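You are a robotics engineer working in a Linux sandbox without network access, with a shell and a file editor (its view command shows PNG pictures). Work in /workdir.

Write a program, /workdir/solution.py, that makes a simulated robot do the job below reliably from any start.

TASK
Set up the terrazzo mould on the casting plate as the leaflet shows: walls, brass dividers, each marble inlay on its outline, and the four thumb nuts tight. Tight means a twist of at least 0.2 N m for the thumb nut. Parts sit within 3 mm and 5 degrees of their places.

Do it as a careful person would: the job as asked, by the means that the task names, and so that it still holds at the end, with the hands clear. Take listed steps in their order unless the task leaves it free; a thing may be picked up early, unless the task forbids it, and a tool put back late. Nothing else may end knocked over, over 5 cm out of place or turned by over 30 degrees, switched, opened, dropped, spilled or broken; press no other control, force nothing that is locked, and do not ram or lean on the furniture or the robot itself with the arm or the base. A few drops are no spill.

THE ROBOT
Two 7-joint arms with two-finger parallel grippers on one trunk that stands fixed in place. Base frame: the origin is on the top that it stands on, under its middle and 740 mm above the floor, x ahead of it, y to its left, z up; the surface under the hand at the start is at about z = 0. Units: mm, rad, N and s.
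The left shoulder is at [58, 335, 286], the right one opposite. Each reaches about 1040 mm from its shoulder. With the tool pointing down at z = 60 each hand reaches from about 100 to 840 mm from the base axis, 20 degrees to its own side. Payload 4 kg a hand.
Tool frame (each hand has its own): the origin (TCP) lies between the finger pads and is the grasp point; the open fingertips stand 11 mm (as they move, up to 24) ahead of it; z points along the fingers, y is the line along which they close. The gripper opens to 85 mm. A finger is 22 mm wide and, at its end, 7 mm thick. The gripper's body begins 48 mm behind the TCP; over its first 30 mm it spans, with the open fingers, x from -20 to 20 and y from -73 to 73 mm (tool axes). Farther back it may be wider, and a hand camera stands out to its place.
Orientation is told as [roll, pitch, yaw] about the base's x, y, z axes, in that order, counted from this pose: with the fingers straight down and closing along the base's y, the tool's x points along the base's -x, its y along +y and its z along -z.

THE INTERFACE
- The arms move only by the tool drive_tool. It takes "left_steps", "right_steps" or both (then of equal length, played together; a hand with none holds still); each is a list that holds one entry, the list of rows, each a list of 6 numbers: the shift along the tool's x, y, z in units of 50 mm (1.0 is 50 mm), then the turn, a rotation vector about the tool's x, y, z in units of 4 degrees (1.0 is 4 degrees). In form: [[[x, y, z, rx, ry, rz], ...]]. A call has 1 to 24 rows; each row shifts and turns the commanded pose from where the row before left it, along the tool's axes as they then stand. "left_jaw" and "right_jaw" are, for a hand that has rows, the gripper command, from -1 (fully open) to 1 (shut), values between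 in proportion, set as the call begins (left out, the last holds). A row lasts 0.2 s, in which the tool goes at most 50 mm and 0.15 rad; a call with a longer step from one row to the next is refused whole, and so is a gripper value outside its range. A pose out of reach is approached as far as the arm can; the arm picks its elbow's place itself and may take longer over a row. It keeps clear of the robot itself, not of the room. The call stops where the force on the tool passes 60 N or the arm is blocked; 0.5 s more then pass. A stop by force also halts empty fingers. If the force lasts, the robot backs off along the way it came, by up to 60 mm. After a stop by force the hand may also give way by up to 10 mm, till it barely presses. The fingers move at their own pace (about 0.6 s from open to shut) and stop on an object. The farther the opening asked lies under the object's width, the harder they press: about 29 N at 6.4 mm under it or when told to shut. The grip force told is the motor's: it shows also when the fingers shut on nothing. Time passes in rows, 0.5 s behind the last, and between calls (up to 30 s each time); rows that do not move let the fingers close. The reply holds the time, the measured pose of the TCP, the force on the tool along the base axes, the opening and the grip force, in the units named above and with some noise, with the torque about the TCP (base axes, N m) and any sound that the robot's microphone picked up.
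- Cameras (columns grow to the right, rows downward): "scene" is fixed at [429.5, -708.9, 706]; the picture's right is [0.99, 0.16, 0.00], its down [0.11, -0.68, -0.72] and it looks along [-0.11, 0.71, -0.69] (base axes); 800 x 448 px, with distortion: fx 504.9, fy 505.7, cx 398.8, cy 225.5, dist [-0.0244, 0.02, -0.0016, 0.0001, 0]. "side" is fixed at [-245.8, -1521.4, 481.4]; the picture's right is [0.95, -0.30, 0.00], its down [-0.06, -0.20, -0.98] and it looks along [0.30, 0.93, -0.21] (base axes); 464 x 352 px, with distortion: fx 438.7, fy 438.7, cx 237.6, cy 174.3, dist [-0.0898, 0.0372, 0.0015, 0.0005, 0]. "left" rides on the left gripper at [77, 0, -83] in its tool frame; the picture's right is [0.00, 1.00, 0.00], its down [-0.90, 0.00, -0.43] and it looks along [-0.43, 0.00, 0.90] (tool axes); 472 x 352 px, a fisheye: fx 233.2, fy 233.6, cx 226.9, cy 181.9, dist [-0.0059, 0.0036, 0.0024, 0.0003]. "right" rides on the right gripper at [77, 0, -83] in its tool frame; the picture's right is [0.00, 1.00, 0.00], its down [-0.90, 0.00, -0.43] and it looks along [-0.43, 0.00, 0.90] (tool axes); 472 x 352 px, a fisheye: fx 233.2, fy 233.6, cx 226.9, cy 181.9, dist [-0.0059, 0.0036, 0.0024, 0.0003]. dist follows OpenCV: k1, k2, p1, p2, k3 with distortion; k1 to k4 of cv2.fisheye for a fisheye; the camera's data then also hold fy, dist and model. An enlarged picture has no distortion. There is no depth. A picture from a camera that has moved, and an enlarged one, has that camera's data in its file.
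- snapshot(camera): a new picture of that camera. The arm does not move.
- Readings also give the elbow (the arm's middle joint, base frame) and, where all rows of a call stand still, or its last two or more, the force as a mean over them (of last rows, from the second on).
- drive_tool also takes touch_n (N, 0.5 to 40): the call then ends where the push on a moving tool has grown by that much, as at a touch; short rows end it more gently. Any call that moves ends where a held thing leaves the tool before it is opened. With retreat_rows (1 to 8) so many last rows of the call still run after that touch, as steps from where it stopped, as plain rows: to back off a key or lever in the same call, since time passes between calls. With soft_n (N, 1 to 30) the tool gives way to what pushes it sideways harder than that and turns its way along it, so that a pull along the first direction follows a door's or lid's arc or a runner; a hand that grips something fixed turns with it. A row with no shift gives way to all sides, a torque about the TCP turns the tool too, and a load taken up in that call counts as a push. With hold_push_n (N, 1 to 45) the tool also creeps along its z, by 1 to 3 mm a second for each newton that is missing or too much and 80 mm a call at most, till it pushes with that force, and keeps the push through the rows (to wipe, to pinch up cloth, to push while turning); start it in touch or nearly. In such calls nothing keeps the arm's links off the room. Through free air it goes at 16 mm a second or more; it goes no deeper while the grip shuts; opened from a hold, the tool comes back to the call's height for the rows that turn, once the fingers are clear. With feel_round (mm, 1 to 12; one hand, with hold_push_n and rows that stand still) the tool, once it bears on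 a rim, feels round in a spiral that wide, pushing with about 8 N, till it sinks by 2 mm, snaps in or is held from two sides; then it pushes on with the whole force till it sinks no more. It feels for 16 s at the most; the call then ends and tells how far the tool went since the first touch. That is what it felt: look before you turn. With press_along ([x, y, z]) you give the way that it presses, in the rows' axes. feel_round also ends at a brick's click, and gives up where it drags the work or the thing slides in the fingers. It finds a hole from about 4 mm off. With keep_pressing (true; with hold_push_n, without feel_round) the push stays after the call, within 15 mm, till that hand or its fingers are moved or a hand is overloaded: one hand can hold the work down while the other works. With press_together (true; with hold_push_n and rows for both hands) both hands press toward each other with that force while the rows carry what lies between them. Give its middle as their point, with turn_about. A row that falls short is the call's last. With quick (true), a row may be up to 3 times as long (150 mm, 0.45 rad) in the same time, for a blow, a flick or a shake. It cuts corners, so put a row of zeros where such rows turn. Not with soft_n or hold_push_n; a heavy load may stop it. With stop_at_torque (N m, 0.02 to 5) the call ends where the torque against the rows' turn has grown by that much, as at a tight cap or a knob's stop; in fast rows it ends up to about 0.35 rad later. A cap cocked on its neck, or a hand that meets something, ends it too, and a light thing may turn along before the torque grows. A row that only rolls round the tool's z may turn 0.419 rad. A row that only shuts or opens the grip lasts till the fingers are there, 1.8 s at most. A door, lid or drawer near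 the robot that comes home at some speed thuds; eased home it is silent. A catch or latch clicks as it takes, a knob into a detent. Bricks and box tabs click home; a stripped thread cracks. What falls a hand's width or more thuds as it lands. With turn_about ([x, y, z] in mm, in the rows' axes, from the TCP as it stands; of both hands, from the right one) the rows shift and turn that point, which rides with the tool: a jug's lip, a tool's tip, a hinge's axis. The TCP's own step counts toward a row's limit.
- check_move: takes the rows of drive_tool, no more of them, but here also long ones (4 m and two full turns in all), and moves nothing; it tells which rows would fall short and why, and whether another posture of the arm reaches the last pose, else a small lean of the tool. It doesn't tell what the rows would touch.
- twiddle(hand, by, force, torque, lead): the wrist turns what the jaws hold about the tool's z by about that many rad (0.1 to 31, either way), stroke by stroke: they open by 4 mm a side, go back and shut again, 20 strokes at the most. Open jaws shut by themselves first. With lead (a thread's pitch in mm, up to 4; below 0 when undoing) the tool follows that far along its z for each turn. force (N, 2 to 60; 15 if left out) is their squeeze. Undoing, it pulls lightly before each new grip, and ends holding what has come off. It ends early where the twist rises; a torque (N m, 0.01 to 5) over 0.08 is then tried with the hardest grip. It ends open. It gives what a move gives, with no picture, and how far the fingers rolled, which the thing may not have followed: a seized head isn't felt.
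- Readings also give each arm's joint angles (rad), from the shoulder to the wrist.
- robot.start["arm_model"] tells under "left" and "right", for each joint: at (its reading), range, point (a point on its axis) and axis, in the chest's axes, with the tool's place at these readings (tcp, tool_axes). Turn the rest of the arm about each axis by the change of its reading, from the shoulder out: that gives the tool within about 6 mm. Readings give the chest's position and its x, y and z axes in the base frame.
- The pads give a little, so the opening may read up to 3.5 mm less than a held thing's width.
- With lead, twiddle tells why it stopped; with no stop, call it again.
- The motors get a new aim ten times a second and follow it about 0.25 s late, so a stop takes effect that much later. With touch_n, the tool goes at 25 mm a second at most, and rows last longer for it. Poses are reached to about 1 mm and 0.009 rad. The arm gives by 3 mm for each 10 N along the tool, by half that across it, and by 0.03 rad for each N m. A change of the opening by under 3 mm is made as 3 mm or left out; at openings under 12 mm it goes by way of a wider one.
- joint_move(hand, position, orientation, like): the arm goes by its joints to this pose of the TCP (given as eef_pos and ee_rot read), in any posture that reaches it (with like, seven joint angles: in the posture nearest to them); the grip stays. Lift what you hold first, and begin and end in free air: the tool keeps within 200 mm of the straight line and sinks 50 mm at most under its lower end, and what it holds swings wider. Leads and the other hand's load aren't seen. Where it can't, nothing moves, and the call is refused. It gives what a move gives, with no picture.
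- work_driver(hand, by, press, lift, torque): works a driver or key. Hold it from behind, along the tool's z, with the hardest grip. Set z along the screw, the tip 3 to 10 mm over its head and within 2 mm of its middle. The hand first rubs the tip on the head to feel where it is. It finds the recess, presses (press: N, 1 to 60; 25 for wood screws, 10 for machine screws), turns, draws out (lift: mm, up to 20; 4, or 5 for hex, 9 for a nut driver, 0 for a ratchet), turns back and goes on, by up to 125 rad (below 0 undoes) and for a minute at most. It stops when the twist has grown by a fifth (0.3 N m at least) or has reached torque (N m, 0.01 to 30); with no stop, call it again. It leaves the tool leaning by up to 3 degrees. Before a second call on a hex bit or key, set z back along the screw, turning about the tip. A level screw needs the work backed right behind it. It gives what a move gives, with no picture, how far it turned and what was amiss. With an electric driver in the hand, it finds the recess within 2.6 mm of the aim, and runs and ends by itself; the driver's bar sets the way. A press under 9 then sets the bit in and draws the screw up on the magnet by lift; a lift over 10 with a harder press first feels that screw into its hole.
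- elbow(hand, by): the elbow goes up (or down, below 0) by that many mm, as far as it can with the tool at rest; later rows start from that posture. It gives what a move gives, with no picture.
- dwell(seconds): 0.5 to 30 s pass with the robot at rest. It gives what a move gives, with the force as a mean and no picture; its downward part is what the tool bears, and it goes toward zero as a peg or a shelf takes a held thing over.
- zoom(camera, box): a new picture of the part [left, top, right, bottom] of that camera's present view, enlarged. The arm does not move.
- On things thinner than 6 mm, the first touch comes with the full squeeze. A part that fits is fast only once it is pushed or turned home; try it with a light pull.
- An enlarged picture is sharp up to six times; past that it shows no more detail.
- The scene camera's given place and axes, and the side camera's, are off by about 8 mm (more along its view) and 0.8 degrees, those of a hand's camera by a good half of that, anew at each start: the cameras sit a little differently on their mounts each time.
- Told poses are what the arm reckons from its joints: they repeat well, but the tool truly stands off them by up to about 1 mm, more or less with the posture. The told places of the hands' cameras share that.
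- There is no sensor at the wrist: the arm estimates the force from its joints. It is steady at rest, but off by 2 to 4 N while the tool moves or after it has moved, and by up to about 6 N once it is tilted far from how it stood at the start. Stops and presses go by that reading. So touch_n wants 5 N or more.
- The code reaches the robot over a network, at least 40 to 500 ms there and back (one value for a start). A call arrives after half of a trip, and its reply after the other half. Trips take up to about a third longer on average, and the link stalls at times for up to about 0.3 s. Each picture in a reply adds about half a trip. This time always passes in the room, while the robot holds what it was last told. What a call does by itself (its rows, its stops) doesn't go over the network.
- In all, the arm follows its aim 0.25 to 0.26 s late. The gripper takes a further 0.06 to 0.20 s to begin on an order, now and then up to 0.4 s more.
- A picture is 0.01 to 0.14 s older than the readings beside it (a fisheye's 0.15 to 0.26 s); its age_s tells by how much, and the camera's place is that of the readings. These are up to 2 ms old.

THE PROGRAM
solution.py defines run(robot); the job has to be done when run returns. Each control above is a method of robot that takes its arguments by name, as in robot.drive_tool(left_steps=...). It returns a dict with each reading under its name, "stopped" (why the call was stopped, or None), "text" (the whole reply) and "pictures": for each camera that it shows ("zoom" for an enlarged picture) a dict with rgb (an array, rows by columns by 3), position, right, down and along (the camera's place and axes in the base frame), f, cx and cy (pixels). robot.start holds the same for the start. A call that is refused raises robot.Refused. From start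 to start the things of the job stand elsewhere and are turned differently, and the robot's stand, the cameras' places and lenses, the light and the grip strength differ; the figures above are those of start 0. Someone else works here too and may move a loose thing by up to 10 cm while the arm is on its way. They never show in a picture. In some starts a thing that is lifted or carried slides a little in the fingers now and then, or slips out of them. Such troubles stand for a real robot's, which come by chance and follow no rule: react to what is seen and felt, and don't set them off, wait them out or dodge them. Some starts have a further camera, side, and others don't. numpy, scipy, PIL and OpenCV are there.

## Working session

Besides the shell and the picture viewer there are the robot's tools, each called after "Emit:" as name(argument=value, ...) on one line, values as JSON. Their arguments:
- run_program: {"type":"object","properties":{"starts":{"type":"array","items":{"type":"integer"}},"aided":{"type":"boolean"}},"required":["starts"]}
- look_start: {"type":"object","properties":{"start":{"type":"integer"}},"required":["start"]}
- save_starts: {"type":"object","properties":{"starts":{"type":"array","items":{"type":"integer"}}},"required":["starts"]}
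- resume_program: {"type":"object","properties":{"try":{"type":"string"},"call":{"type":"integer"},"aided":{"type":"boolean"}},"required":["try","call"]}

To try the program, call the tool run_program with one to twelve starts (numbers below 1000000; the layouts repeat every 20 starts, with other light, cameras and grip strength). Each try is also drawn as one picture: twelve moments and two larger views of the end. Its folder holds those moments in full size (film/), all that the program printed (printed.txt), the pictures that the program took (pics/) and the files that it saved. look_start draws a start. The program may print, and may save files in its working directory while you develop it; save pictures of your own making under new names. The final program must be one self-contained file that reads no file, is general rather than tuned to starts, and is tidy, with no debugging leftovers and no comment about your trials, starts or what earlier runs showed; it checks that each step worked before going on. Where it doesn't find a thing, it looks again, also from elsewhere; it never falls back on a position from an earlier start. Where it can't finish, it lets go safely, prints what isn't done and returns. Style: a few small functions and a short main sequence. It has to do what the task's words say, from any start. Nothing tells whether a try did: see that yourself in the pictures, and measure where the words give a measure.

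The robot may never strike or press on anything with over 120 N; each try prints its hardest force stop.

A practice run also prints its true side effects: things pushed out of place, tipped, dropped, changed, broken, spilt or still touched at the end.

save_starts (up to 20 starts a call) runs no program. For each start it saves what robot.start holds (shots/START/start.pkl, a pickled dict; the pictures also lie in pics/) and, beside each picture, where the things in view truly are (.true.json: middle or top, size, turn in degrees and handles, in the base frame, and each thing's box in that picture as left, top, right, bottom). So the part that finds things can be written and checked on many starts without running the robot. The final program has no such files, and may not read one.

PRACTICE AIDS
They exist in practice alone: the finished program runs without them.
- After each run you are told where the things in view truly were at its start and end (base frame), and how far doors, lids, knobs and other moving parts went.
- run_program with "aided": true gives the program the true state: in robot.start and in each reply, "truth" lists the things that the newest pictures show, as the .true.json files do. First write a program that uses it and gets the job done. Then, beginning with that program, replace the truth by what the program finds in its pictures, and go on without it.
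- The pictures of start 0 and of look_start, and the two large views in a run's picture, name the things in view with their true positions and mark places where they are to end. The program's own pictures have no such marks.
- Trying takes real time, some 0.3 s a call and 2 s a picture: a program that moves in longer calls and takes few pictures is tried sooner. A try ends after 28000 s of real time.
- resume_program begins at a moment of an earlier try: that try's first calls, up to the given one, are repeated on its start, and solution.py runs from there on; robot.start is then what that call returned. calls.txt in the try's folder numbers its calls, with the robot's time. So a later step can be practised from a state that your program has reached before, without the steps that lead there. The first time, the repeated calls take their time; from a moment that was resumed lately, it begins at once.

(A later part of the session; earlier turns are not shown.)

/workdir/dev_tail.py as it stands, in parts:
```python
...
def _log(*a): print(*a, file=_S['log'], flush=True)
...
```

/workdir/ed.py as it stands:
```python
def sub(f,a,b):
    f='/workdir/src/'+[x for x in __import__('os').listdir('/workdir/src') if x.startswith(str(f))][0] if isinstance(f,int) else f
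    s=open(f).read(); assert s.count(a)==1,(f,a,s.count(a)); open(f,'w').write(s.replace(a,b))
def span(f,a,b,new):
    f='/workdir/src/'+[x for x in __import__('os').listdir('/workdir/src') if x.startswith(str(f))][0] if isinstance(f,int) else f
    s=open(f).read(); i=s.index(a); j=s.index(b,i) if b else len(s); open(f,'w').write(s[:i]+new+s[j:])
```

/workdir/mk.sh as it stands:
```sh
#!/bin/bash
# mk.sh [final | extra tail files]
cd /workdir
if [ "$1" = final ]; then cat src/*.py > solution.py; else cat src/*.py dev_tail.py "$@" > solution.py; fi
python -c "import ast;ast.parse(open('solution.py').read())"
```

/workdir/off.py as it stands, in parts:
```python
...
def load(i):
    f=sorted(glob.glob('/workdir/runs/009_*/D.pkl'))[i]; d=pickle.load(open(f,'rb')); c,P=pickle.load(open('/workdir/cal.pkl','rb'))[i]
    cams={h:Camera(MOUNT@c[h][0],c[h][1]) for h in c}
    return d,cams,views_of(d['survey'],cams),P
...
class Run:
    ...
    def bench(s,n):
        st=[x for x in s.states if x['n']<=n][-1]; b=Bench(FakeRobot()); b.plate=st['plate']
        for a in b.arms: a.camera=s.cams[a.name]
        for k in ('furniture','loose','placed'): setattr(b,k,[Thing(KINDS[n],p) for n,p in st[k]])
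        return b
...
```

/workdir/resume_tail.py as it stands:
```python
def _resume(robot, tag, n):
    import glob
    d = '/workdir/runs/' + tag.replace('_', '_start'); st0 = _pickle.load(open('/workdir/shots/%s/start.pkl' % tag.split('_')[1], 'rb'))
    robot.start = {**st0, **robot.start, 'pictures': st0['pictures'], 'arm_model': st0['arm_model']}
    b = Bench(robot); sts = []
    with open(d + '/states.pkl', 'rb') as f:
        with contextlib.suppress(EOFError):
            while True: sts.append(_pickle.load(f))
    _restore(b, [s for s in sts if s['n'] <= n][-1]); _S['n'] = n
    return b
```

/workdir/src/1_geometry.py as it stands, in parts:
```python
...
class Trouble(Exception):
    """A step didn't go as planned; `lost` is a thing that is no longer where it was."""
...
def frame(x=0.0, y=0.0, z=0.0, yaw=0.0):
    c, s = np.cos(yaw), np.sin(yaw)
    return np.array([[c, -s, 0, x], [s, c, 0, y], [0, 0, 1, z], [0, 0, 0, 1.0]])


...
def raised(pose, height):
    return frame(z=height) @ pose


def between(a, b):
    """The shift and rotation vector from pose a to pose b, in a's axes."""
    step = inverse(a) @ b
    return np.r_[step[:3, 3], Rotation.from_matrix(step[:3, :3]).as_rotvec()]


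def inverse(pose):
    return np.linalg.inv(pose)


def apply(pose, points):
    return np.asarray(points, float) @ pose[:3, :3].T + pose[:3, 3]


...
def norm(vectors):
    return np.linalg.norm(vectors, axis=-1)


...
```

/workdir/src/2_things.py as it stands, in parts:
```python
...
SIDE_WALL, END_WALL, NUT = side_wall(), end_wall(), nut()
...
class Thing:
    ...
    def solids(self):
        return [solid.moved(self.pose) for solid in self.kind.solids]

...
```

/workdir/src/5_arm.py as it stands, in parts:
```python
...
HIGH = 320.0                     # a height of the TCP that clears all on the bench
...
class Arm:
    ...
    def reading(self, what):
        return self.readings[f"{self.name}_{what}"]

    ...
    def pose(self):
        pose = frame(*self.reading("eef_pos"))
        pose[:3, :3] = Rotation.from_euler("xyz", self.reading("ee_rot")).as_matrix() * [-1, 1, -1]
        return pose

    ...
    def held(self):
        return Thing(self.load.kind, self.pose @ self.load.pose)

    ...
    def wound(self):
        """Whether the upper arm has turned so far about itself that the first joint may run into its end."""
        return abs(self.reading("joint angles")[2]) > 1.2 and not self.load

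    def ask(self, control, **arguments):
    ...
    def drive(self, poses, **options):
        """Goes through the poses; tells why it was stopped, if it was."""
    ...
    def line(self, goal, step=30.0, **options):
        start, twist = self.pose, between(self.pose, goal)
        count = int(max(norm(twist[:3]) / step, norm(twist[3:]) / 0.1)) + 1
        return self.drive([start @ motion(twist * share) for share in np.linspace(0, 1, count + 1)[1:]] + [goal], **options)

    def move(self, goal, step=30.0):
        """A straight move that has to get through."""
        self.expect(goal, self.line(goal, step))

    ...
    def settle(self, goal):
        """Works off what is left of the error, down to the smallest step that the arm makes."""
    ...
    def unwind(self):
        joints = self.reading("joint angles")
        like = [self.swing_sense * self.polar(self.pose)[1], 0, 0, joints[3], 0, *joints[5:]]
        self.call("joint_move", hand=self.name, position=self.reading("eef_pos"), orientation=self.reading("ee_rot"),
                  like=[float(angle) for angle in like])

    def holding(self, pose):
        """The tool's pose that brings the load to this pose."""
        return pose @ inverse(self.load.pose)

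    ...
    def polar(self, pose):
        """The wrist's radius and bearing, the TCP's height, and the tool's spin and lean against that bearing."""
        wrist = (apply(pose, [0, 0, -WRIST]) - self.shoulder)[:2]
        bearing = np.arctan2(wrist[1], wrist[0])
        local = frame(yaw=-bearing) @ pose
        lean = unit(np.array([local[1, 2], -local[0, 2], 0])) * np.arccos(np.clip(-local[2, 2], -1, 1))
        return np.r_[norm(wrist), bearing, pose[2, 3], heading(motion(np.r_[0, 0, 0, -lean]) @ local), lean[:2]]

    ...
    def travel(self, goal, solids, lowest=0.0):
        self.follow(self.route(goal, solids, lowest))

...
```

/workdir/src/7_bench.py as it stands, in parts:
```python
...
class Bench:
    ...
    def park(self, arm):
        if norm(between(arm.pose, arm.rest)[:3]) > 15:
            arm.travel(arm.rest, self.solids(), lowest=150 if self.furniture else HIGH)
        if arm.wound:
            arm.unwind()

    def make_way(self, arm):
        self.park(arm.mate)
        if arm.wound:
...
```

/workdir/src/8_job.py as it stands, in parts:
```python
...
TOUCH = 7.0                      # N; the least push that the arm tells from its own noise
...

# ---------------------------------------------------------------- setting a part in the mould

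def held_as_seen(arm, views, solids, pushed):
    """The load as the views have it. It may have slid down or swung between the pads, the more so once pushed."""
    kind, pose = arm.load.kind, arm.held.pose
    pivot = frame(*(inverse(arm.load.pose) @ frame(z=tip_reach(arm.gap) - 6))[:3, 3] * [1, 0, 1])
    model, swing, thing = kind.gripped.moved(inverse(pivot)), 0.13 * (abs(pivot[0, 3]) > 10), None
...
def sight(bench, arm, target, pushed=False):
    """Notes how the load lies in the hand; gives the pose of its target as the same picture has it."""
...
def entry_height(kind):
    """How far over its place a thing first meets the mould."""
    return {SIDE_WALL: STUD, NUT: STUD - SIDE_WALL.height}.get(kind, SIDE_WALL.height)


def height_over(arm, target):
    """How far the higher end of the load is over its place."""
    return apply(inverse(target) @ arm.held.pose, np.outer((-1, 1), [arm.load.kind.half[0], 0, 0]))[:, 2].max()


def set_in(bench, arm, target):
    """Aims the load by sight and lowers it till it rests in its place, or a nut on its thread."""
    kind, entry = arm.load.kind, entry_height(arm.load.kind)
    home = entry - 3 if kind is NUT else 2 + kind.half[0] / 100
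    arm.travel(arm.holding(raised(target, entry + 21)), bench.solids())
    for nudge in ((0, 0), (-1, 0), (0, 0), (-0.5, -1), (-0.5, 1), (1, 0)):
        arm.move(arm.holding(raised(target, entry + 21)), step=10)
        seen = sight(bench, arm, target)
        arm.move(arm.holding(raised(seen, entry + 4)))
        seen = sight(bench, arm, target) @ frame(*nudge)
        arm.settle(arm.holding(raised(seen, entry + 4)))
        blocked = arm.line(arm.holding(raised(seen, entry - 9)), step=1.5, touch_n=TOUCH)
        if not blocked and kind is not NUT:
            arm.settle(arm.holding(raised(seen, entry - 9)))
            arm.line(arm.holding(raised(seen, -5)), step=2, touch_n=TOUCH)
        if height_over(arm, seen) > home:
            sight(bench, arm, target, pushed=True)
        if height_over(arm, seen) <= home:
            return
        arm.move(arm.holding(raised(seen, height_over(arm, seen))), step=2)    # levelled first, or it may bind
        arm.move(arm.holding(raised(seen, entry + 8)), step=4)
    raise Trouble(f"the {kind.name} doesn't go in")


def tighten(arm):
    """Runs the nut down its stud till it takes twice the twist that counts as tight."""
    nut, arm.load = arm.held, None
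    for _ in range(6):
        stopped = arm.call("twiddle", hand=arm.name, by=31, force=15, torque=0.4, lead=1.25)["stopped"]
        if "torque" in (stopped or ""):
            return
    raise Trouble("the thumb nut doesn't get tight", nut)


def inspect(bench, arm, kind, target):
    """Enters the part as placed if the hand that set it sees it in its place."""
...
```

```bash
cd /workdir && cat src/6_planning.py
```

```text
# ---------------------------------------------------------------- choosing how to take a thing

RELAY = 8.0                      # the cost of setting a thing down on the way
SIGHT_LINE = np.outer(np.linspace(0.3, 1, 12), (77, 0, -83))    # from the TCP to the hand's camera
OFFSETS = {SIDE_WALL: (0, 25, 45, 70), END_WALL: (0, 20, 45), LONG_DIVIDER: (0, 25, 45, 75), SHORT_DIVIDER: (0, 20, 40)}
DEPTHS = ((18, 0), (13, 0.3), (9.5, 1), (7, 2), (5.5, 3))    # how far the fingertips reach down a thing, and the cost


@dataclass(eq=False)
class Plan:
    cost: float
    arm: Arm
    thing: Thing
    pose: np.ndarray             # the thing's, turned so that the fingers close along its y
    grip: np.ndarray             # the tool's pose in that frame
    opening: float
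    way: np.ndarray              # from the grasp to the place from which the hand looks and comes
    target: np.ndarray = None    # None: the thing has to be set down and taken anew

    @property
    def grasp(self):
        return self.pose @ self.grip

    @property
    def hover(self):
        return frame(*self.way) @ self.grasp


def width_of(kind):
    return 2 * kind.half[1]


def release_gap(kind):
    return max(13.0, width_of(kind) + 3.6)


def grip_on(kind, offset, depth, spin, pitch=0, roll=0):
    return (frame(offset, 0, kind.height - depth + 5) @ spin @ DOWN @ turn(0, np.radians(roll))
            @ turn(1, np.radians(pitch)) @ frame(z=5 - tip_reach(width_of(kind))))


def lowest_of(kind, grip):
    """The height of the hand's lowest point when it holds the thing with this grip."""
    return apply(grip, hand_points(width_of(kind)))[:, 2].min()


def both_ways(offsets):
    return sorted({sign * offset for offset in offsets for sign in (1, -1)})


def upright_grips(kind):
    rolls = (0, 12, -12, 24, -24) if kind in (SIDE_WALL, END_WALL, LONG_DIVIDER) else (0,)
    spins = HALF_TURNS if kind.symmetry == 1 else HALF_TURNS[:1]
    for offset, (depth, cost), spin, pitch, roll in itertools.product(
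            both_ways(OFFSETS.get(kind, (0,))), DEPTHS, spins, range(-60, 61, 15), rolls):
        if depth <= kind.height - 6:
            lean = RELAY + abs(pitch) / 15 + abs(roll) / 2 if pitch or roll else 0
            yield cost + (offset / 30) ** 2 + (offset < 0) + lean, grip_on(kind, offset, depth, spin, pitch, roll)


def edge_grips(kind):
    """Grips on a long part that lies flat. They lean outward: only a finger's corner gets a hold on a divider."""
    for offset, spin, pitch in itertools.product(both_ways((4, 15, 30, 45)), HALF_TURNS, both_ways((12, 25))):
        grip = grip_on(kind, offset, min(13, kind.height), spin, pitch)
        if grip[0, 2] * offset < 0:
            yield abs(offset) / 15 + abs(pitch) / 10, raised(grip, max(0, 1.2 - lowest_of(kind, grip)))


def waist_grips(kind):
    """Grips across the axis of a small fallen part; the cheap ones lean so that they can right it."""
    waist = apply(kind.rest, np.outer(np.linspace(8 if kind.part is NUT else 1, kind.part.height - 1, 12), [0, 0, 1]))
    for offset, (depth, _), spin, pitch in itertools.product(both_ways((0, 1.5, 3.5, 6)), DEPTHS, HALF_TURNS, range(-60, 61, 15)):
        grip = grip_on(kind, offset, depth, spin, pitch)
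        grip = raised(grip, max(0, 2 - lowest_of(kind, grip)))
        x, _, z = apply(inverse(grip), waist).T
        covered = np.mean((np.abs(x) < 9) & (z < tip_reach(width_of(kind)) - 1.5))
        if covered > 0.4:
            slant = -apply(grip, SIGHT_LINE[-1])[2] / 60
            yield 2 + 4 * (1 - covered) + slant + RELAY * (not rights(kind, grip)), grip


def righted(thing):
    """The fallen thing in the frame that it has once it is righted."""
    kind = thing.kind
    return Thing(kind.righted, thing.pose @ kind.rest @ inverse(kind.righted.rest))


def rights(kind, grip):
    """Whether the hand stays off the bench as it stands the fallen thing up with this grip."""
    tool = inverse(righted(Thing(kind, frame())).pose) @ grip
    return tool[2, 2] < -0.45 and lowest_of(kind, tool) > 2


@functools.cache
def grips_of(kind):
    """The tool's possible poses in the thing's frame, each with its cost, the cheapest first."""
    grips = upright_grips if not kind.righted else waist_grips if kind.small else edge_grips
    return sorted(grips(kind), key=lambda grip: grip[0])


def crowding(room):
    return np.inf if room < 1.0 else 0.7 * max(0, 6 - room)


def best_target(arm, kind, grip, target, solids):
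    """The cost and the best of the alike ways round in which the arm can set the thing at the target."""
    if kind.righted or grip[2, 2] > -0.999:
        return 0, None
    hand, options = apply(grip, hand_points(release_gap(kind))), [(np.inf, None)]
    for pose in (target @ spin for spin in kind.turns):
        strain = max(arm.strain(raised(pose @ grip, height)) for height in (0, 60))
        if strain < np.inf:
            options.append((strain + crowding(clearance(apply(pose, hand), solids)), pose))
    cost, pose = min(options, key=lambda option: option[0])
    return RELAY if pose is None else cost, pose


def approaches(arm, thing, grip, solids):
    """The ways in which the arm can come at the thing with this grip, each with its cost and opening."""
    kind, grasp = thing.kind, thing.pose @ grip
    upright = grasp[2, 2] < -0.999
    for direction in [np.array([0, 0, 1.0])] + ([] if upright else [-grasp[:3, 2]]):
        way = direction * (50 + 0.6 * kind.half[0])
        strain = max(arm.strain(grasp), arm.strain(frame(*way) @ grasp))
        if strain == np.inf or not upright and clearance(apply(frame(*way / 5) @ thing.pose, kind.skin), solids) < 1:
            continue
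        steps = np.outer((0, 0.2, 0.4, 0.7, 1), way)[:, None]
        strain += RELAY * (clearance(apply(grasp, SIGHT_LINE) + steps[:3], solids) < 0)
        for spare in (15, 8):
            opening = max(13, width_of(kind) + spare)
            hand = apply(grasp, hand_points(opening))
            if upright or clearance(hand + steps, thing.solids) > 1:
                cost = crowding(clearance(hand, solids))
                if cost < np.inf:
                    yield strain + max(cost, crowding(clearance(hand + steps[1:], solids))) + 0.1 * (15 - spare), opening, way


def plans_for(arms, thing, target, solids, ceiling=np.inf):
    """Plans to take the thing to the target or at least to pick it up, the cheapest first."""
    kind, waiting = thing.kind, []
    for grip_cost, grip in grips_of(kind):
        waiting.sort(key=lambda plan: plan.cost)
        while waiting and waiting[0].cost <= grip_cost + 1:
            yield waiting.pop(0)
        if grip_cost >= ceiling:
            break
        for arm in arms:
            end_cost, end = best_target(arm, kind, grip, target, solids)
            for pose in (thing.pose @ spin for spin in kind.turns):
                trip = min(0.8, norm(between(arm.pose, raised(pose @ grip, 50)) / [400, 400, 400, 3, 3, 3]))
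                waiting += [Plan(grip_cost + end_cost + trip + cost, arm, thing, pose, grip, opening, way, end)
                            for cost, opening, way in approaches(arm, Thing(kind, pose), grip, solids) if cost < np.inf]
    yield from sorted(waiting, key=lambda plan: plan.cost)


def ways_out(thing, solids):
    """The level shifts along which a hemmed-in thing slides till a stretch of it has room for the fingers, the best first."""
    kind, foot = thing.kind, apply(thing.pose, thing.kind.skin)
    foot[:, 2] = foot[:, 2].min() + 3
    stretches = [foot[np.abs(kind.skin[:, 0] - x) < 25] for x in both_ways((0, min(45, 0.7 * kind.half[0])))]
    solids = [solid for solid in solids if apply(solid.pose, grid(*np.outer(solid.half, (-1, 1))))[:, 2].max() > foot[0, 2] + 1]

    def room(shift):
        return min(25, max(clearance(stretch + shift, solids) for stretch in stretches))

    tightest, present, options = clearance(foot, solids), room(0), []
    for angle in heading(thing.pose) + np.arange(48) * PI / 24:
        for length in np.r_[3:30:3, 30:90 if kind.small else 300:10]:
            shift = length * frame(yaw=angle)[:3, 0]
            if clearance(foot + shift, solids) < min(0, tightest) - 1:
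                break
            options.append((room(shift) - present - 0.03 * length, shift))
    return [shift for gain, shift in sorted(options, key=lambda option: -option[0]) if gain > 1]


def pressing(arms, thing, shift, solids):
    """The arm and the tool's pose for pressing on top of the thing all along the shift, if there are any."""
    kind, axis, options = thing.kind, np.argmax(np.abs(thing.pose[2, :3])), []
    top = apply(thing.pose, [0, 0, kind.half[2]]) + [0, 0, kind.half[axis] / abs(thing.pose[2, axis])]
    steps = np.outer(np.linspace(0, 1, int(norm(shift) / 20) + 3), shift)
    for arm, ahead, spin in itertools.product(arms, (0, 3), heading(thing.pose) + np.arange(24) * PI / 12):
        pose = frame(*top + ahead * unit(shift), spin) @ DOWN @ frame(z=-tip_reach(0))
        strain = max(arm.strain(frame(*way) @ pose) for way in ((0, 0, 40), *steps))
        if strain < np.inf:
            room = clearance(apply(pose, hand_points(0)) + steps[:, None] + (0, 0, 0.5), solids)
            options.append((strain + crowding(room) + 0.1 * ahead, arm, pose))
    return [(arm, pose) for cost, arm, pose in heapq.nsmallest(1, options, key=lambda option: option[0]) if cost < np.inf]


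def best_drag(arms, thing, target, solids):
    """The arm, its pose and the shift that draw the thing out; if that can be, to where it can be picked up."""
    drags = ((*press, shift) for shift in ways_out(thing, solids)[:150] for press in pressing(arms, thing, shift, solids))
    drags = list(itertools.islice(drags, 20))
    if not drags:
        raise Trouble(f"there is no way to take the {thing.kind.name}")
    return max(drags, key=lambda drag: any(plans_for(arms, Thing(thing.kind, frame(*drag[2]) @ thing.pose), target, solids)))


def free_spot(arm, target, solids):
    """A place on the bench for the arm's load; if there is one, a place from which it can go on to the target."""
    kind, grip = arm.load.kind, inverse(arm.load.pose)
    spots = [frame(x, y, 0, yaw) for x, y, yaw in grid(np.arange(160, 600, 40), np.arange(-440, 441, 40), np.arange(12) * PI / 6)]
    spots = [spot for spot in spots if max(arm.strain(raised(spot @ grip, height)) for height in (0, 80)) < 1.5]
    spots.sort(key=lambda spot: norm((spot - arm.pose)[:2, 3]) + norm((spot - target)[:2, 3]) + 20 * norm(between(arm.pose, spot @ grip)[3:]))
    hand, others = apply(grip, hand_points(release_gap(kind) + 10)), [solid for solid in solids if solid is not TABLE]

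    def leads_on(spot):
        plan = next(plans_for([arm, arm.mate], Thing(kind, spot), target, solids, RELAY), None)
        return plan and (plan.target is not None or kind.righted)

    for room, test in ((35, leads_on), (15, leads_on), (8, np.any)):
        roomy = [spot for spot in spots if clearance(apply(spot, kind.skin), others) > room and clearance(apply(spot, hand), others) > 10]
        for spot in filter(test, roomy[:20] + roomy[20::len(roomy) // 40 + 1]):
            return spot
    raise Trouble(f"no room to set down the {kind.name}")


def meetings(giver, load):
    """The two tools' poses for handing the load over, aslant above the bench, the easiest first."""
    taker, held_at, options = giver.mate, inverse(load.pose)[0, 3], []
    offset = -np.sign(held_at) * np.clip(62 - abs(held_at), 0, load.kind.half[0] - 21)
    for (x, y, yaw, roll), spin in itertools.product(grid((330, 400), (0, 70, -70), np.arange(24) * PI / 12, (-PI / 4, PI / 4)), HALF_TURNS):
        pose = frame(x, y, 190, yaw) @ turn(0, roll)
        give, take = pose @ inverse(load.pose), pose @ grip_on(load.kind, offset, 11, spin)
        if give[2, 2] < -0.4:
            apart = giver.side * (take[1, 2] - give[1, 2])
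            options.append((giver.strain(give) + taker.strain(take) + taker.strain(take @ frame(z=-70)) - 3 * apart, give, take))
    return [(give, take) for cost, give, take in sorted(options, key=lambda option: option[0]) if cost < np.inf]
```

```bash
cd /workdir && grep -n "#12[0-9] \|#38[0-9] \|#39[0-5] \|refused" runs/024_start63/log.txt | grep -v zoom | cut -c1-520 | head -30; python - <<'EOF'
import re,glob,numpy as np
# distribution of J5, J6 in all of batch 024
for f in sorted(glob.glob('runs/024_start*/log.txt')):
    J=[list(map(float,m.group(1).split())) for m in re.finditer(r' J ((?:-?\d\.\d ){6}-?\d\.\d)',open(f).read())]
    J=np.array(J); print(f[5:16], len(J), 'J5 max', np.abs(J[:,4]).max(), 'n>1.6', (np.abs(J[:,4])>1.6).sum(), 'J6 min', J[:,5].min(), 'n<0', (J[:,5]<0).sum(), 'J3max', np.abs(J[:,2]).max(), 'J1max', np.abs(J[:,0]).max())
EOF
```

```text
131:     #120 r 20  t281 [139.6, -628.8, 321.5] F [1.7, -0.7, -1.1] g 48.3 J -3.1 -0.1 -1.6 1.8 3.0 -1.3 -3.0    {'right hand out of reach, approached as far as the arm can': 'row 17 (row 17: joint 1, 5, 7 at its end (1 is at the shoulder); short by 10.0 mm and 0.07 rad)'}
134:     #121 r 4  t282 [125.7, -628.8, 322.5] F [2.2, 0.0, 0.0] g 48.3 J -3.0 -0.1 -1.5 1.8 3.0 -1.3 -3.1    {'right hand out of reach, approached as far as the arm can': 'row 2 (row 2: joint 1, 7 at its end (1 is at the shoulder); short by 16.0 mm and 0.087 rad)'}
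137:     #122 r 3  t283 [119.5, -627.9, 321.6] F [1.8, 0.3, -0.3] g 48.3 J -3.0 -0.1 -1.5 1.8 3.0 -1.3 -3.1    {'right hand out of reach, approached as far as the arm can': 'row 1 (row 1: joint 1, 7 at its end (1 is at the shoulder); short by 10.0 mm and 0.07 rad)'}
139:     #123 r joint_move0 {'position': [119.5, -627.9, 321.6], 'orientation': [-0.006, 0.028, 1.625], 'like': [-1.3756437783382167, 0.0, 0.0, 1.812, 0.0, -1.316, -3.06]} t299 [119.8, -627.6, 321.5] F [1.1, -1.6, -1.2] g 48.3 J 0.1 -0.2 1.2 1.9 0.2 1.3 -0.4    
141:     #124 l 16  t304 [527.0, 332.5, 79.7] F [1.0, -0.7, -0.3] g 24.1 J -0.1 0.7 -0.2 1.7 0.2 0.8 0.4    
142:     #125 l 2  t305 [527.3, 332.2, 60.3] F [0.4, 0.2, -0.6] g 24.1 J -0.1 0.7 -0.2 1.7 0.2 0.7 0.4    
143:     #126 l 15 {'touch_n': 7.0} t308 [527.9, 332.2, 40.6] F [0.7, 0.1, 0.4] g 24.1 J -0.1 0.7 -0.2 1.8 0.2 0.7 0.4   STOP in row 13 (left hand): touch 
144:     #127 l 1 {'left_jaw': 0.12} t309 [526.8, 332.5, 40.7] F [-0.3, 0.5, 0.1] g 37.4 J -0.1 0.7 -0.2 1.8 0.2 0.7 0.4    
145:     #128 l 9  t311 [527.2, 332.5, 95.8] F [0.2, -0.9, -1.0] g 37.4 J -0.1 0.6 -0.2 1.7 0.2 0.8 0.4    
148:     #129 r joint_move0 {'position': [119.7, -627.6, 321.5], 'orientation': [-0.007, 0.033, 1.621], 'like': [-1.3749378861083759, 0.0, 0.0, 1.869, 0.0, 1.328, -0.449]} t315 [119.2, -628.0, 321.5] F [2.1, -0.1, 1.6] g 48.3 J -1.0 -0.0 0.3 1.9 0.0 1.3 -0.2    
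492:     #380 l 1 {'left_jaw': 1.0} t802 [311.6, -61.0, 216.1] F [-1.2, 1.2, -0.1] g 24.1 J 0.4 0.3 -0.5 2.4 1.0 -0.3 1.2    
493:     #381 r 10  t805 [373.7, -96.0, 216.2] F [2.9, -1.8, -0.2] g 26.9 J 0.0 0.3 -0.0 2.2 -1.0 0.9 0.7    
495:     #382 r 1 {'right_jaw': 1.0} t806 [373.8, -96.0, 216.2] F [2.9, -1.6, 0.1] g 2.8 J 0.0 0.3 -0.0 2.2 -1.0 0.9 0.7    
496:     #383 l 1 {'left_jaw': -0.04} t807 [311.6, -61.1, 216.1] F [-0.7, 1.4, 1.4] g 44.1 J 0.4 0.3 -0.5 2.4 1.0 -0.3 1.2    
497:     #384 l 6  t809 [297.0, -12.3, 264.4] F [-1.8, 0.3, 0.6] g 44.1 J 0.1 0.0 -0.5 2.4 1.7 -0.5 0.6    
498:     #385 l 24  t814 [391.6, 452.5, 297.4] F [1.9, 1.4, -0.6] g 44.1 J -0.6 -0.1 -0.1 2.0 2.9 -0.9 -2.1    
499:     #386 l 20  t822 [116.2, 626.3, 322.2] F [1.1, -0.8, -0.3] g 44.1 J -3.1 -0.1 -1.5 1.8 3.0 -1.3 -3.1    {'left hand out of reach, approached as far as the arm can': 'row 18 (row 18: joint 1, 7 at its end (1 is at the shoulder); short by 9.0 mm and 0.052 rad)'}
501:  !! joint_move was refused: it found no way there; nothing moved call 386
504:  !! joint_move was refused: it found no way there; nothing moved call 386
507:     #387 l joint_move0 {'position': [116.2, 626.3, 322.2], 'orientation': [0.009, 0.016, -1.623], 'like': [-1.3904841365375367, 0.0, 0.0, 1.806, 0.0, -1.33, -3.056]} t845 [116.4, 626.2, 322.2] F [1.0, 1.7, 1.5] g 44.1 J 0.1 -0.2 1.3 1.9 0.2 1.3 -0.4    
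509:     #388 r 24  t851 [404.0, 120.1, 77.0] F [1.5, -0.8, -0.5] g 2.8 J 1.1 0.8 0.3 1.4 -0.2 1.0 -0.8    
510:     #389 r 2  t852 [403.8, 120.2, 77.1] F [1.5, -0.8, -0.6] g 2.8 J 1.1 0.8 0.3 1.4 -0.2 1.0 -0.8    
511:     #390 r 2  t854 [404.2, 119.8, 56.9] F [1.4, -0.3, -1.4] g 2.8 J 1.0 0.9 0.2 1.4 -0.2 0.9 -0.7    
512:     #391 r 16 {'touch_n': 7.0} t857 [403.8, 120.2, 37.5] F [1.1, -1.0, 0.8] g 2.8 J 1.0 0.9 0.2 1.4 -0.2 0.9 -0.7   STOP in row 14 (right hand): touch 
513:     #392 r 1 {'right_jaw': 0.46} t858 [403.8, 120.3, 37.5] F [1.1, -0.9, 0.4] g 22.8 J 1.0 0.9 0.2 1.4 -0.2 0.9 -0.7    
514:     #393 r 9  t860 [404.1, 120.1, 92.8] F [1.6, 0.2, -0.7] g 22.8 J 1.1 0.8 0.2 1.4 -0.2 1.0 -0.8    
517:     #394 l joint_move0 {'position': [116.4, 626.1, 322.1], 'orientation': [0.011, 0.021, -1.622], 'like': [-1.3910862848834449, 0.0, 0.0, 1.864, 0.0, 1.337, -0.428]} t864 [116.4, 625.5, 322.7] F [1.2, 0.7, 0.8] g 44.1 J -1.0 -0.0 0.3 1.9 0.0 1.3 -0.1    
518:     #395 r 19  t869 [373.3, -95.9, 170.7] F [2.1, 1.9, -0.2] g 22.8 J 1.3 0.5 0.9 1.9 -0.4 1.0 -2.3    
024_start52 627 J5 max 1.9 n>1.6 4 J6 min 0.3 n<0 0 J3max 1.7 J1max 2.7
024_start53 592 J5 max 1.2 n>1.6 0 J6 min 0.2 n<0 0 J3max 1.6 J1max 2.7
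024_start54 590 J5 max 1.0 n>1.6 0 J6 min 0.3 n<0 0 J3max 1.3 J1max 1.5
024_start55 616 J5 max 1.3 n>1.6 0 J6 min 0.2 n<0 0 J3max 1.9 J1max 2.7
024_start56 585 J5 max 1.1 n>1.6 0 J6 min 0.2 n<0 0 J3max 1.2 J1max 1.6
024_start57 542 J5 max 1.2 n>1.6 0 J6 min 0.2 n<0 0 J3max 1.7 J1max 2.7
024_start58 531 J5 max 1.1 n>1.6 0 J6 min 0.3 n<0 0 J3max 1.4 J1max 2.2
024_start59 791 J5 max 1.2 n>1.6 0 J6 min 0.3 n<0 0 J3max 1.9 J1max 2.6
024_start60 535 J5 max 1.1 n>1.6 0 J6 min 0.3 n<0 0 J3max 1.5 J1max 1.9
024_start63 662 J5 max 3.0 n>1.6 8 J6 min -1.3 n<0 19 J3max 1.6 J1max 3.1
024_start64 540 J5 max 1.1 n>1.6 0 J6 min 0.3 n<0 0 J3max 1.6 J1max 1.9
024_start68 570 J5 max 1.3 n>1.6 0 J6 min 0.3 n<0 0 J3max 1.9 J1max 2.7
```

```bash
cd /workdir && python - <<'EOF'
from ed import *
sub(5, '''        """Whether the upper arm has turned so far about itself that the first joint may run into its end."""
        return abs(self.reading("joint angles")[2]) > 1.2 and not self.load
''', '''        """Whether the upper arm or the forearm has turned so far about itself that a joint may run into its end."""
        joints = np.abs(self.reading("joint angles"))
        return (joints[2] > 1.2 or joints[4] > 2.2) and not self.load
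''')
sub(5, '''        joints = self.reading("joint angles")
        like = [self.swing_sense * self.polar(self.pose)[1], 0, 0, joints[3], 0, *joints[5:]]
''', '''        joints, (_, bearing, _, spin) = self.reading("joint angles"), self.polar(self.pose)[:4]
        like = [self.swing_sense * bearing, 0, 0, joints[3], 0, abs(joints[5]), -self.roll_sense * spin]
''')
sub(7, '''        if norm(between(arm.pose, arm.rest)[:3]) > 15:
            arm.travel(arm.rest, self.solids(), lowest=150 if self.furniture else HIGH)
        if arm.wound:
            arm.unwind()
''', '''        try:
            if norm(between(arm.pose, arm.rest)[:3]) > 15:
                arm.travel(arm.rest, self.solids(), lowest=150 if self.furniture else HIGH)
        finally:
            if arm.wound and arm.pose[2, 3] > HIGH - 30:
                arm.unwind()
''')
span(8, 'def height_over(', 'def tighten(', '''def height_over(arm, target):
    """How far the higher end of the load is over its place, given that the lower end can't be under it."""
    ends = apply(inverse(target) @ arm.held.pose, np.outer((-1, 1), [arm.load.kind.half[0], 0, 0]))[:, 2]
    return min(ends.max(), ends.sum())


def is_home(arm, target):
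    """Whether the load rests in its place, or a nut on its thread."""
    kind = arm.load.kind
    return height_over(arm, target) <= (entry_height(kind) - 3 if kind is NUT else 2 + kind.half[0] / 100)


def lower(arm, target):
    """Lowers the load till it bears; one that catches on a stud is felt onto it."""
    kind, entry = arm.load.kind, entry_height(arm.load.kind)
    arm.settle(arm.holding(raised(target, entry + 4)))
    blocked = arm.line(arm.holding(raised(target, entry - 9)), step=1.5, touch_n=TOUCH)
    if not blocked and kind is not NUT:
        arm.settle(arm.holding(raised(target, entry - 9)))
        arm.line(arm.holding(raised(target, -5)), step=2, touch_n=TOUCH)
    if kind in STUD_PUSH and not is_home(arm, target):
        arm.drive([arm.pose] * 2, hold_push_n=STUD_PUSH[kind], feel_round=3)


def set_in(bench, arm, target):
    """Aims the load by sight and lowers it into its place, a little to one side or the other if it doesn't go in."""
    kind, entry = arm.load.kind, entry_height(arm.load.kind)
    arm.travel(arm.holding(raised(target, entry + 21)), bench.solids())
    for nudge in ((0, 0), (-1, 0), (0, 0), (-0.5, -1), (-0.5, 1), (1, 0)):
        arm.move(arm.holding(raised(target, entry + 21)), step=10)
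        seen = sight(bench, arm, target)
        arm.move(arm.holding(raised(seen, entry + 4)))
        seen = sight(bench, arm, target) @ frame(*nudge)
        lower(arm, seen)
        if not is_home(arm, seen):
            sight(bench, arm, target, pushed=True)
        if is_home(arm, seen):
            return
        arm.move(arm.holding(raised(seen, height_over(arm, seen))), step=2)    # levelled first, or it may bind
        arm.move(arm.holding(raised(seen, entry + 8)), step=4)
    raise Trouble(f"the {kind.name} doesn't go in")


''')
sub(8, '''# ---------------------------------------------------------------- setting a part in the mould

''', '''# ---------------------------------------------------------------- setting a part in the mould

STUD_PUSH = {SIDE_WALL: 12.0, NUT: TOUCH}    # N; the push that takes a part with holes down the studs


''')
EOF
sed -n '/^def height_over/,/^def tighten/p' src/8_job.py | head -60; cat ed.py; grep -n "wound\|unwind" src/*.py
```

```text
def height_over(arm, target):
    """How far the higher end of the load is over its place, given that the lower end can't be under it."""
    ends = apply(inverse(target) @ arm.held.pose, np.outer((-1, 1), [arm.load.kind.half[0], 0, 0]))[:, 2]
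    return min(ends.max(), ends.sum())


def is_home(arm, target):
    """Whether the load rests in its place, or a nut on its thread."""
    kind = arm.load.kind
    return height_over(arm, target) <= (entry_height(kind) - 3 if kind is NUT else 2 + kind.half[0] / 100)


def lower(arm, target):
    """Lowers the load till it bears; one that catches on a stud is felt onto it."""
    kind, entry = arm.load.kind, entry_height(arm.load.kind)
    arm.settle(arm.holding(raised(target, entry + 4)))
    blocked = arm.line(arm.holding(raised(target, entry - 9)), step=1.5, touch_n=TOUCH)
    if not blocked and kind is not NUT:
        arm.settle(arm.holding(raised(target, entry - 9)))
        arm.line(arm.holding(raised(target, -5)), step=2, touch_n=TOUCH)
    if kind in STUD_PUSH and not is_home(arm, target):
        arm.drive([arm.pose] * 2, hold_push_n=STUD_PUSH[kind], feel_round=3)


def set_in(bench, arm, target):
    """Aims the load by sight and lowers it into its place, a little to one side or the other if it doesn't go in."""
    kind, entry = arm.load.kind, entry_height(arm.load.kind)
    arm.travel(arm.holding(raised(target, entry + 21)), bench.solids())
    for nudge in ((0, 0), (-1, 0), (0, 0), (-0.5, -1), (-0.5, 1), (1, 0)):
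        arm.move(arm.holding(raised(target, entry + 21)), step=10)
        seen = sight(bench, arm, target)
        arm.move(arm.holding(raised(seen, entry + 4)))
        seen = sight(bench, arm, target) @ frame(*nudge)
        lower(arm, seen)
        if not is_home(arm, seen):
            sight(bench, arm, target, pushed=True)
        if is_home(arm, seen):
            return
        arm.move(arm.holding(raised(seen, height_over(arm, seen))), step=2)    # levelled first, or it may bind
        arm.move(arm.holding(raised(seen, entry + 8)), step=4)
    raise Trouble(f"the {kind.name} doesn't go in")


def tighten(arm):
def sub(f,a,b):
    f='/workdir/src/'+[x for x in __import__('os').listdir('/workdir/src') if x.startswith(str(f))][0] if isinstance(f,int) else f
    s=open(f).read(); assert s.count(a)==1,(f,a,s.count(a)); open(f,'w').write(s.replace(a,b))
def span(f,a,b,new):
    f='/workdir/src/'+[x for x in __import__('os').listdir('/workdir/src') if x.startswith(str(f))][0] if isinstance(f,int) else f
    s=open(f).read(); i=s.index(a); j=s.index(b,i) if b else len(s); open(f,'w').write(s[:i]+new+s[j:])
src/5_arm.py:59:    def wound(self):
src/5_arm.py:110:    def unwind(self):
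src/7_bench.py:41:            if arm.wound and arm.pose[2, 3] > HIGH - 30:
src/7_bench.py:42:                arm.unwind()
src/7_bench.py:46:        if arm.wound:
```

```bash
cd /workdir && cat > exp_tail.py <<'EOF'
def _main(robot):
    b = _resume(robot, '024_63', 118); left, right = b.arms
    for k in range(3):
        with contextlib.suppress(Trouble):
            b.park(right)
        _log('parked', right.wound, right.reading('joint angles'))
EOF
./mk.sh resume_tail.py exp_tail.py
```

```text
(no output)
```

Emit:
resume_program(try="024_start63", call=118)

```text
start 63: the program ran to its end; ended at 295 s after 4 calls; force stops 0; side effects: tz side0 is still touched; picture: runs/031_start63/film.png
truly, at the start (base frame, mm): side wall middle [344.0, 142.0, 14.0], turned 180.0 degrees; end wall middle [335.0, 245.0, 14.0], turned 180.0 degrees; side wall middle [387.0, 194.0, 14.0], turned -176.0 degrees; end wall middle [283.0, 361.0, 14.0], turned 82.0 degrees; long divider middle [371.0, -286.0, 12.0], turned 9.0 degrees; short divider middle [385.0, -370.0, 18.0], turned 0.0 degrees; short divider middle [385.0, -410.0, 18.0], turned 0.0 degrees; short divider middle [385.0, -450.0, 18.0], turned 0.0 degrees; round inlay middle [167.0, -34.0, 12.0], turned 47.0 degrees; round inlay middle [102.0, -90.0, 12.0], turned 48.0 degrees; square inlay middle [255.0, -375.0, 12.0], turned 177.0 degrees; square inlay middle [177.0, 44.0, 12.0], turned -74.0 degrees; round inlay middle [213.0, -172.0, 12.0], turned 53.0 degrees; round inlay middle [155.0, 136.0, 12.0], turned 131.0 degrees; hexagon inlay middle [256.0, 69.0, 12.0], turned 117.0 degrees; hexagon inlay middle [510.0, -171.0, 12.0], turned 88.0 degrees
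truly, at the end (base frame, mm): side wall middle [330.0, 80.0, 199.0], turned 0.0 degrees; end wall middle [335.0, 245.0, 14.0], turned 180.0 degrees; side wall middle [387.0, 194.0, 14.0], turned -176.0 degrees; end wall middle [283.0, 361.0, 14.0], turned 82.0 degrees; long divider middle [371.0, -286.0, 12.0], turned 9.0 degrees; short divider middle [385.0, -370.0, 18.0], turned 0.0 degrees; short divider middle [385.0, -410.0, 18.0], turned 0.0 degrees; short divider middle [385.0, -450.0, 18.0], turned 0.0 degrees; round inlay middle [167.0, -34.0, 12.0], turned 47.0 degrees; round inlay middle [102.0, -90.0, 12.0], turned 48.0 degrees; square inlay middle [255.0, -375.0, 12.0], turned 177.0 degrees; square inlay middle [177.0, 44.0, 12.0], turned -74.0 degrees; round inlay middle [213.0, -172.0, 12.0], turned 53.0 degrees; round inlay middle [155.0, 136.0, 12.0], turned 131.0 degrees; hexagon inlay middle [256.0, 69.0, 12.0], turned 117.0 degrees; hexagon inlay middle [510.0, -171.0, 12.0], turned 88.0 degrees
```

```bash
cd /workdir && cut -c1-330 runs/031_start63/log.txt
```

```text
     #119 r 24  t273 [398.9, -456.6, 296.5] F [1.5, -0.4, -0.7] g 48.3 J -0.8 -0.0 -0.3 2.0 2.9 -0.9 -2.0    
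     #120 r 20  t280 [149.8, -627.7, 319.3] F [0.6, 0.9, 0.1] g 48.3 J -3.1 -0.2 -1.5 1.8 2.9 -1.3 -2.9    {'right hand out of reach, approached as far as the arm can': 'row 17 (row 17: joint 1 at its end (1 is at the shoulder); short by 19.0 mm and 0.105 rad)'}
  !! the arm fell short call 120
  UNWIND
     #121 r joint_move0 {'position': [149.8, -627.7, 319.3], 'orientation': [-0.021, 0.033, 1.796], 'like': [-1.2970586655732377, 0.0, 0.0, 1.805, 0.0, 1.33, -0.04818744383613139]} t294 [149.4, -627.9, 319.6] F [1.0, -0.4, 0.6] g 48.3 J -1.4 -0.0 -0.1 1.8 -0.0 1.3 -0.0    
parked False [-1.447, -0.007, -0.145, 1.829, -0.019, 1.285, -0.044]
     #122 r 5  t295 [110.4, -629.9, 319.5] F [1.5, -0.1, -0.3] g 48.3 J -1.5 0.0 -0.1 1.8 -0.0 1.3 -0.1    
parked False [-1.492, 0.0, -0.08, 1.82, -0.003, 1.319, -0.15]
parked False [-1.492, 0.0, -0.08, 1.82, -0.003, 1.319, -0.15]
END real 37 cpu 1 calls 122 pics 0
```

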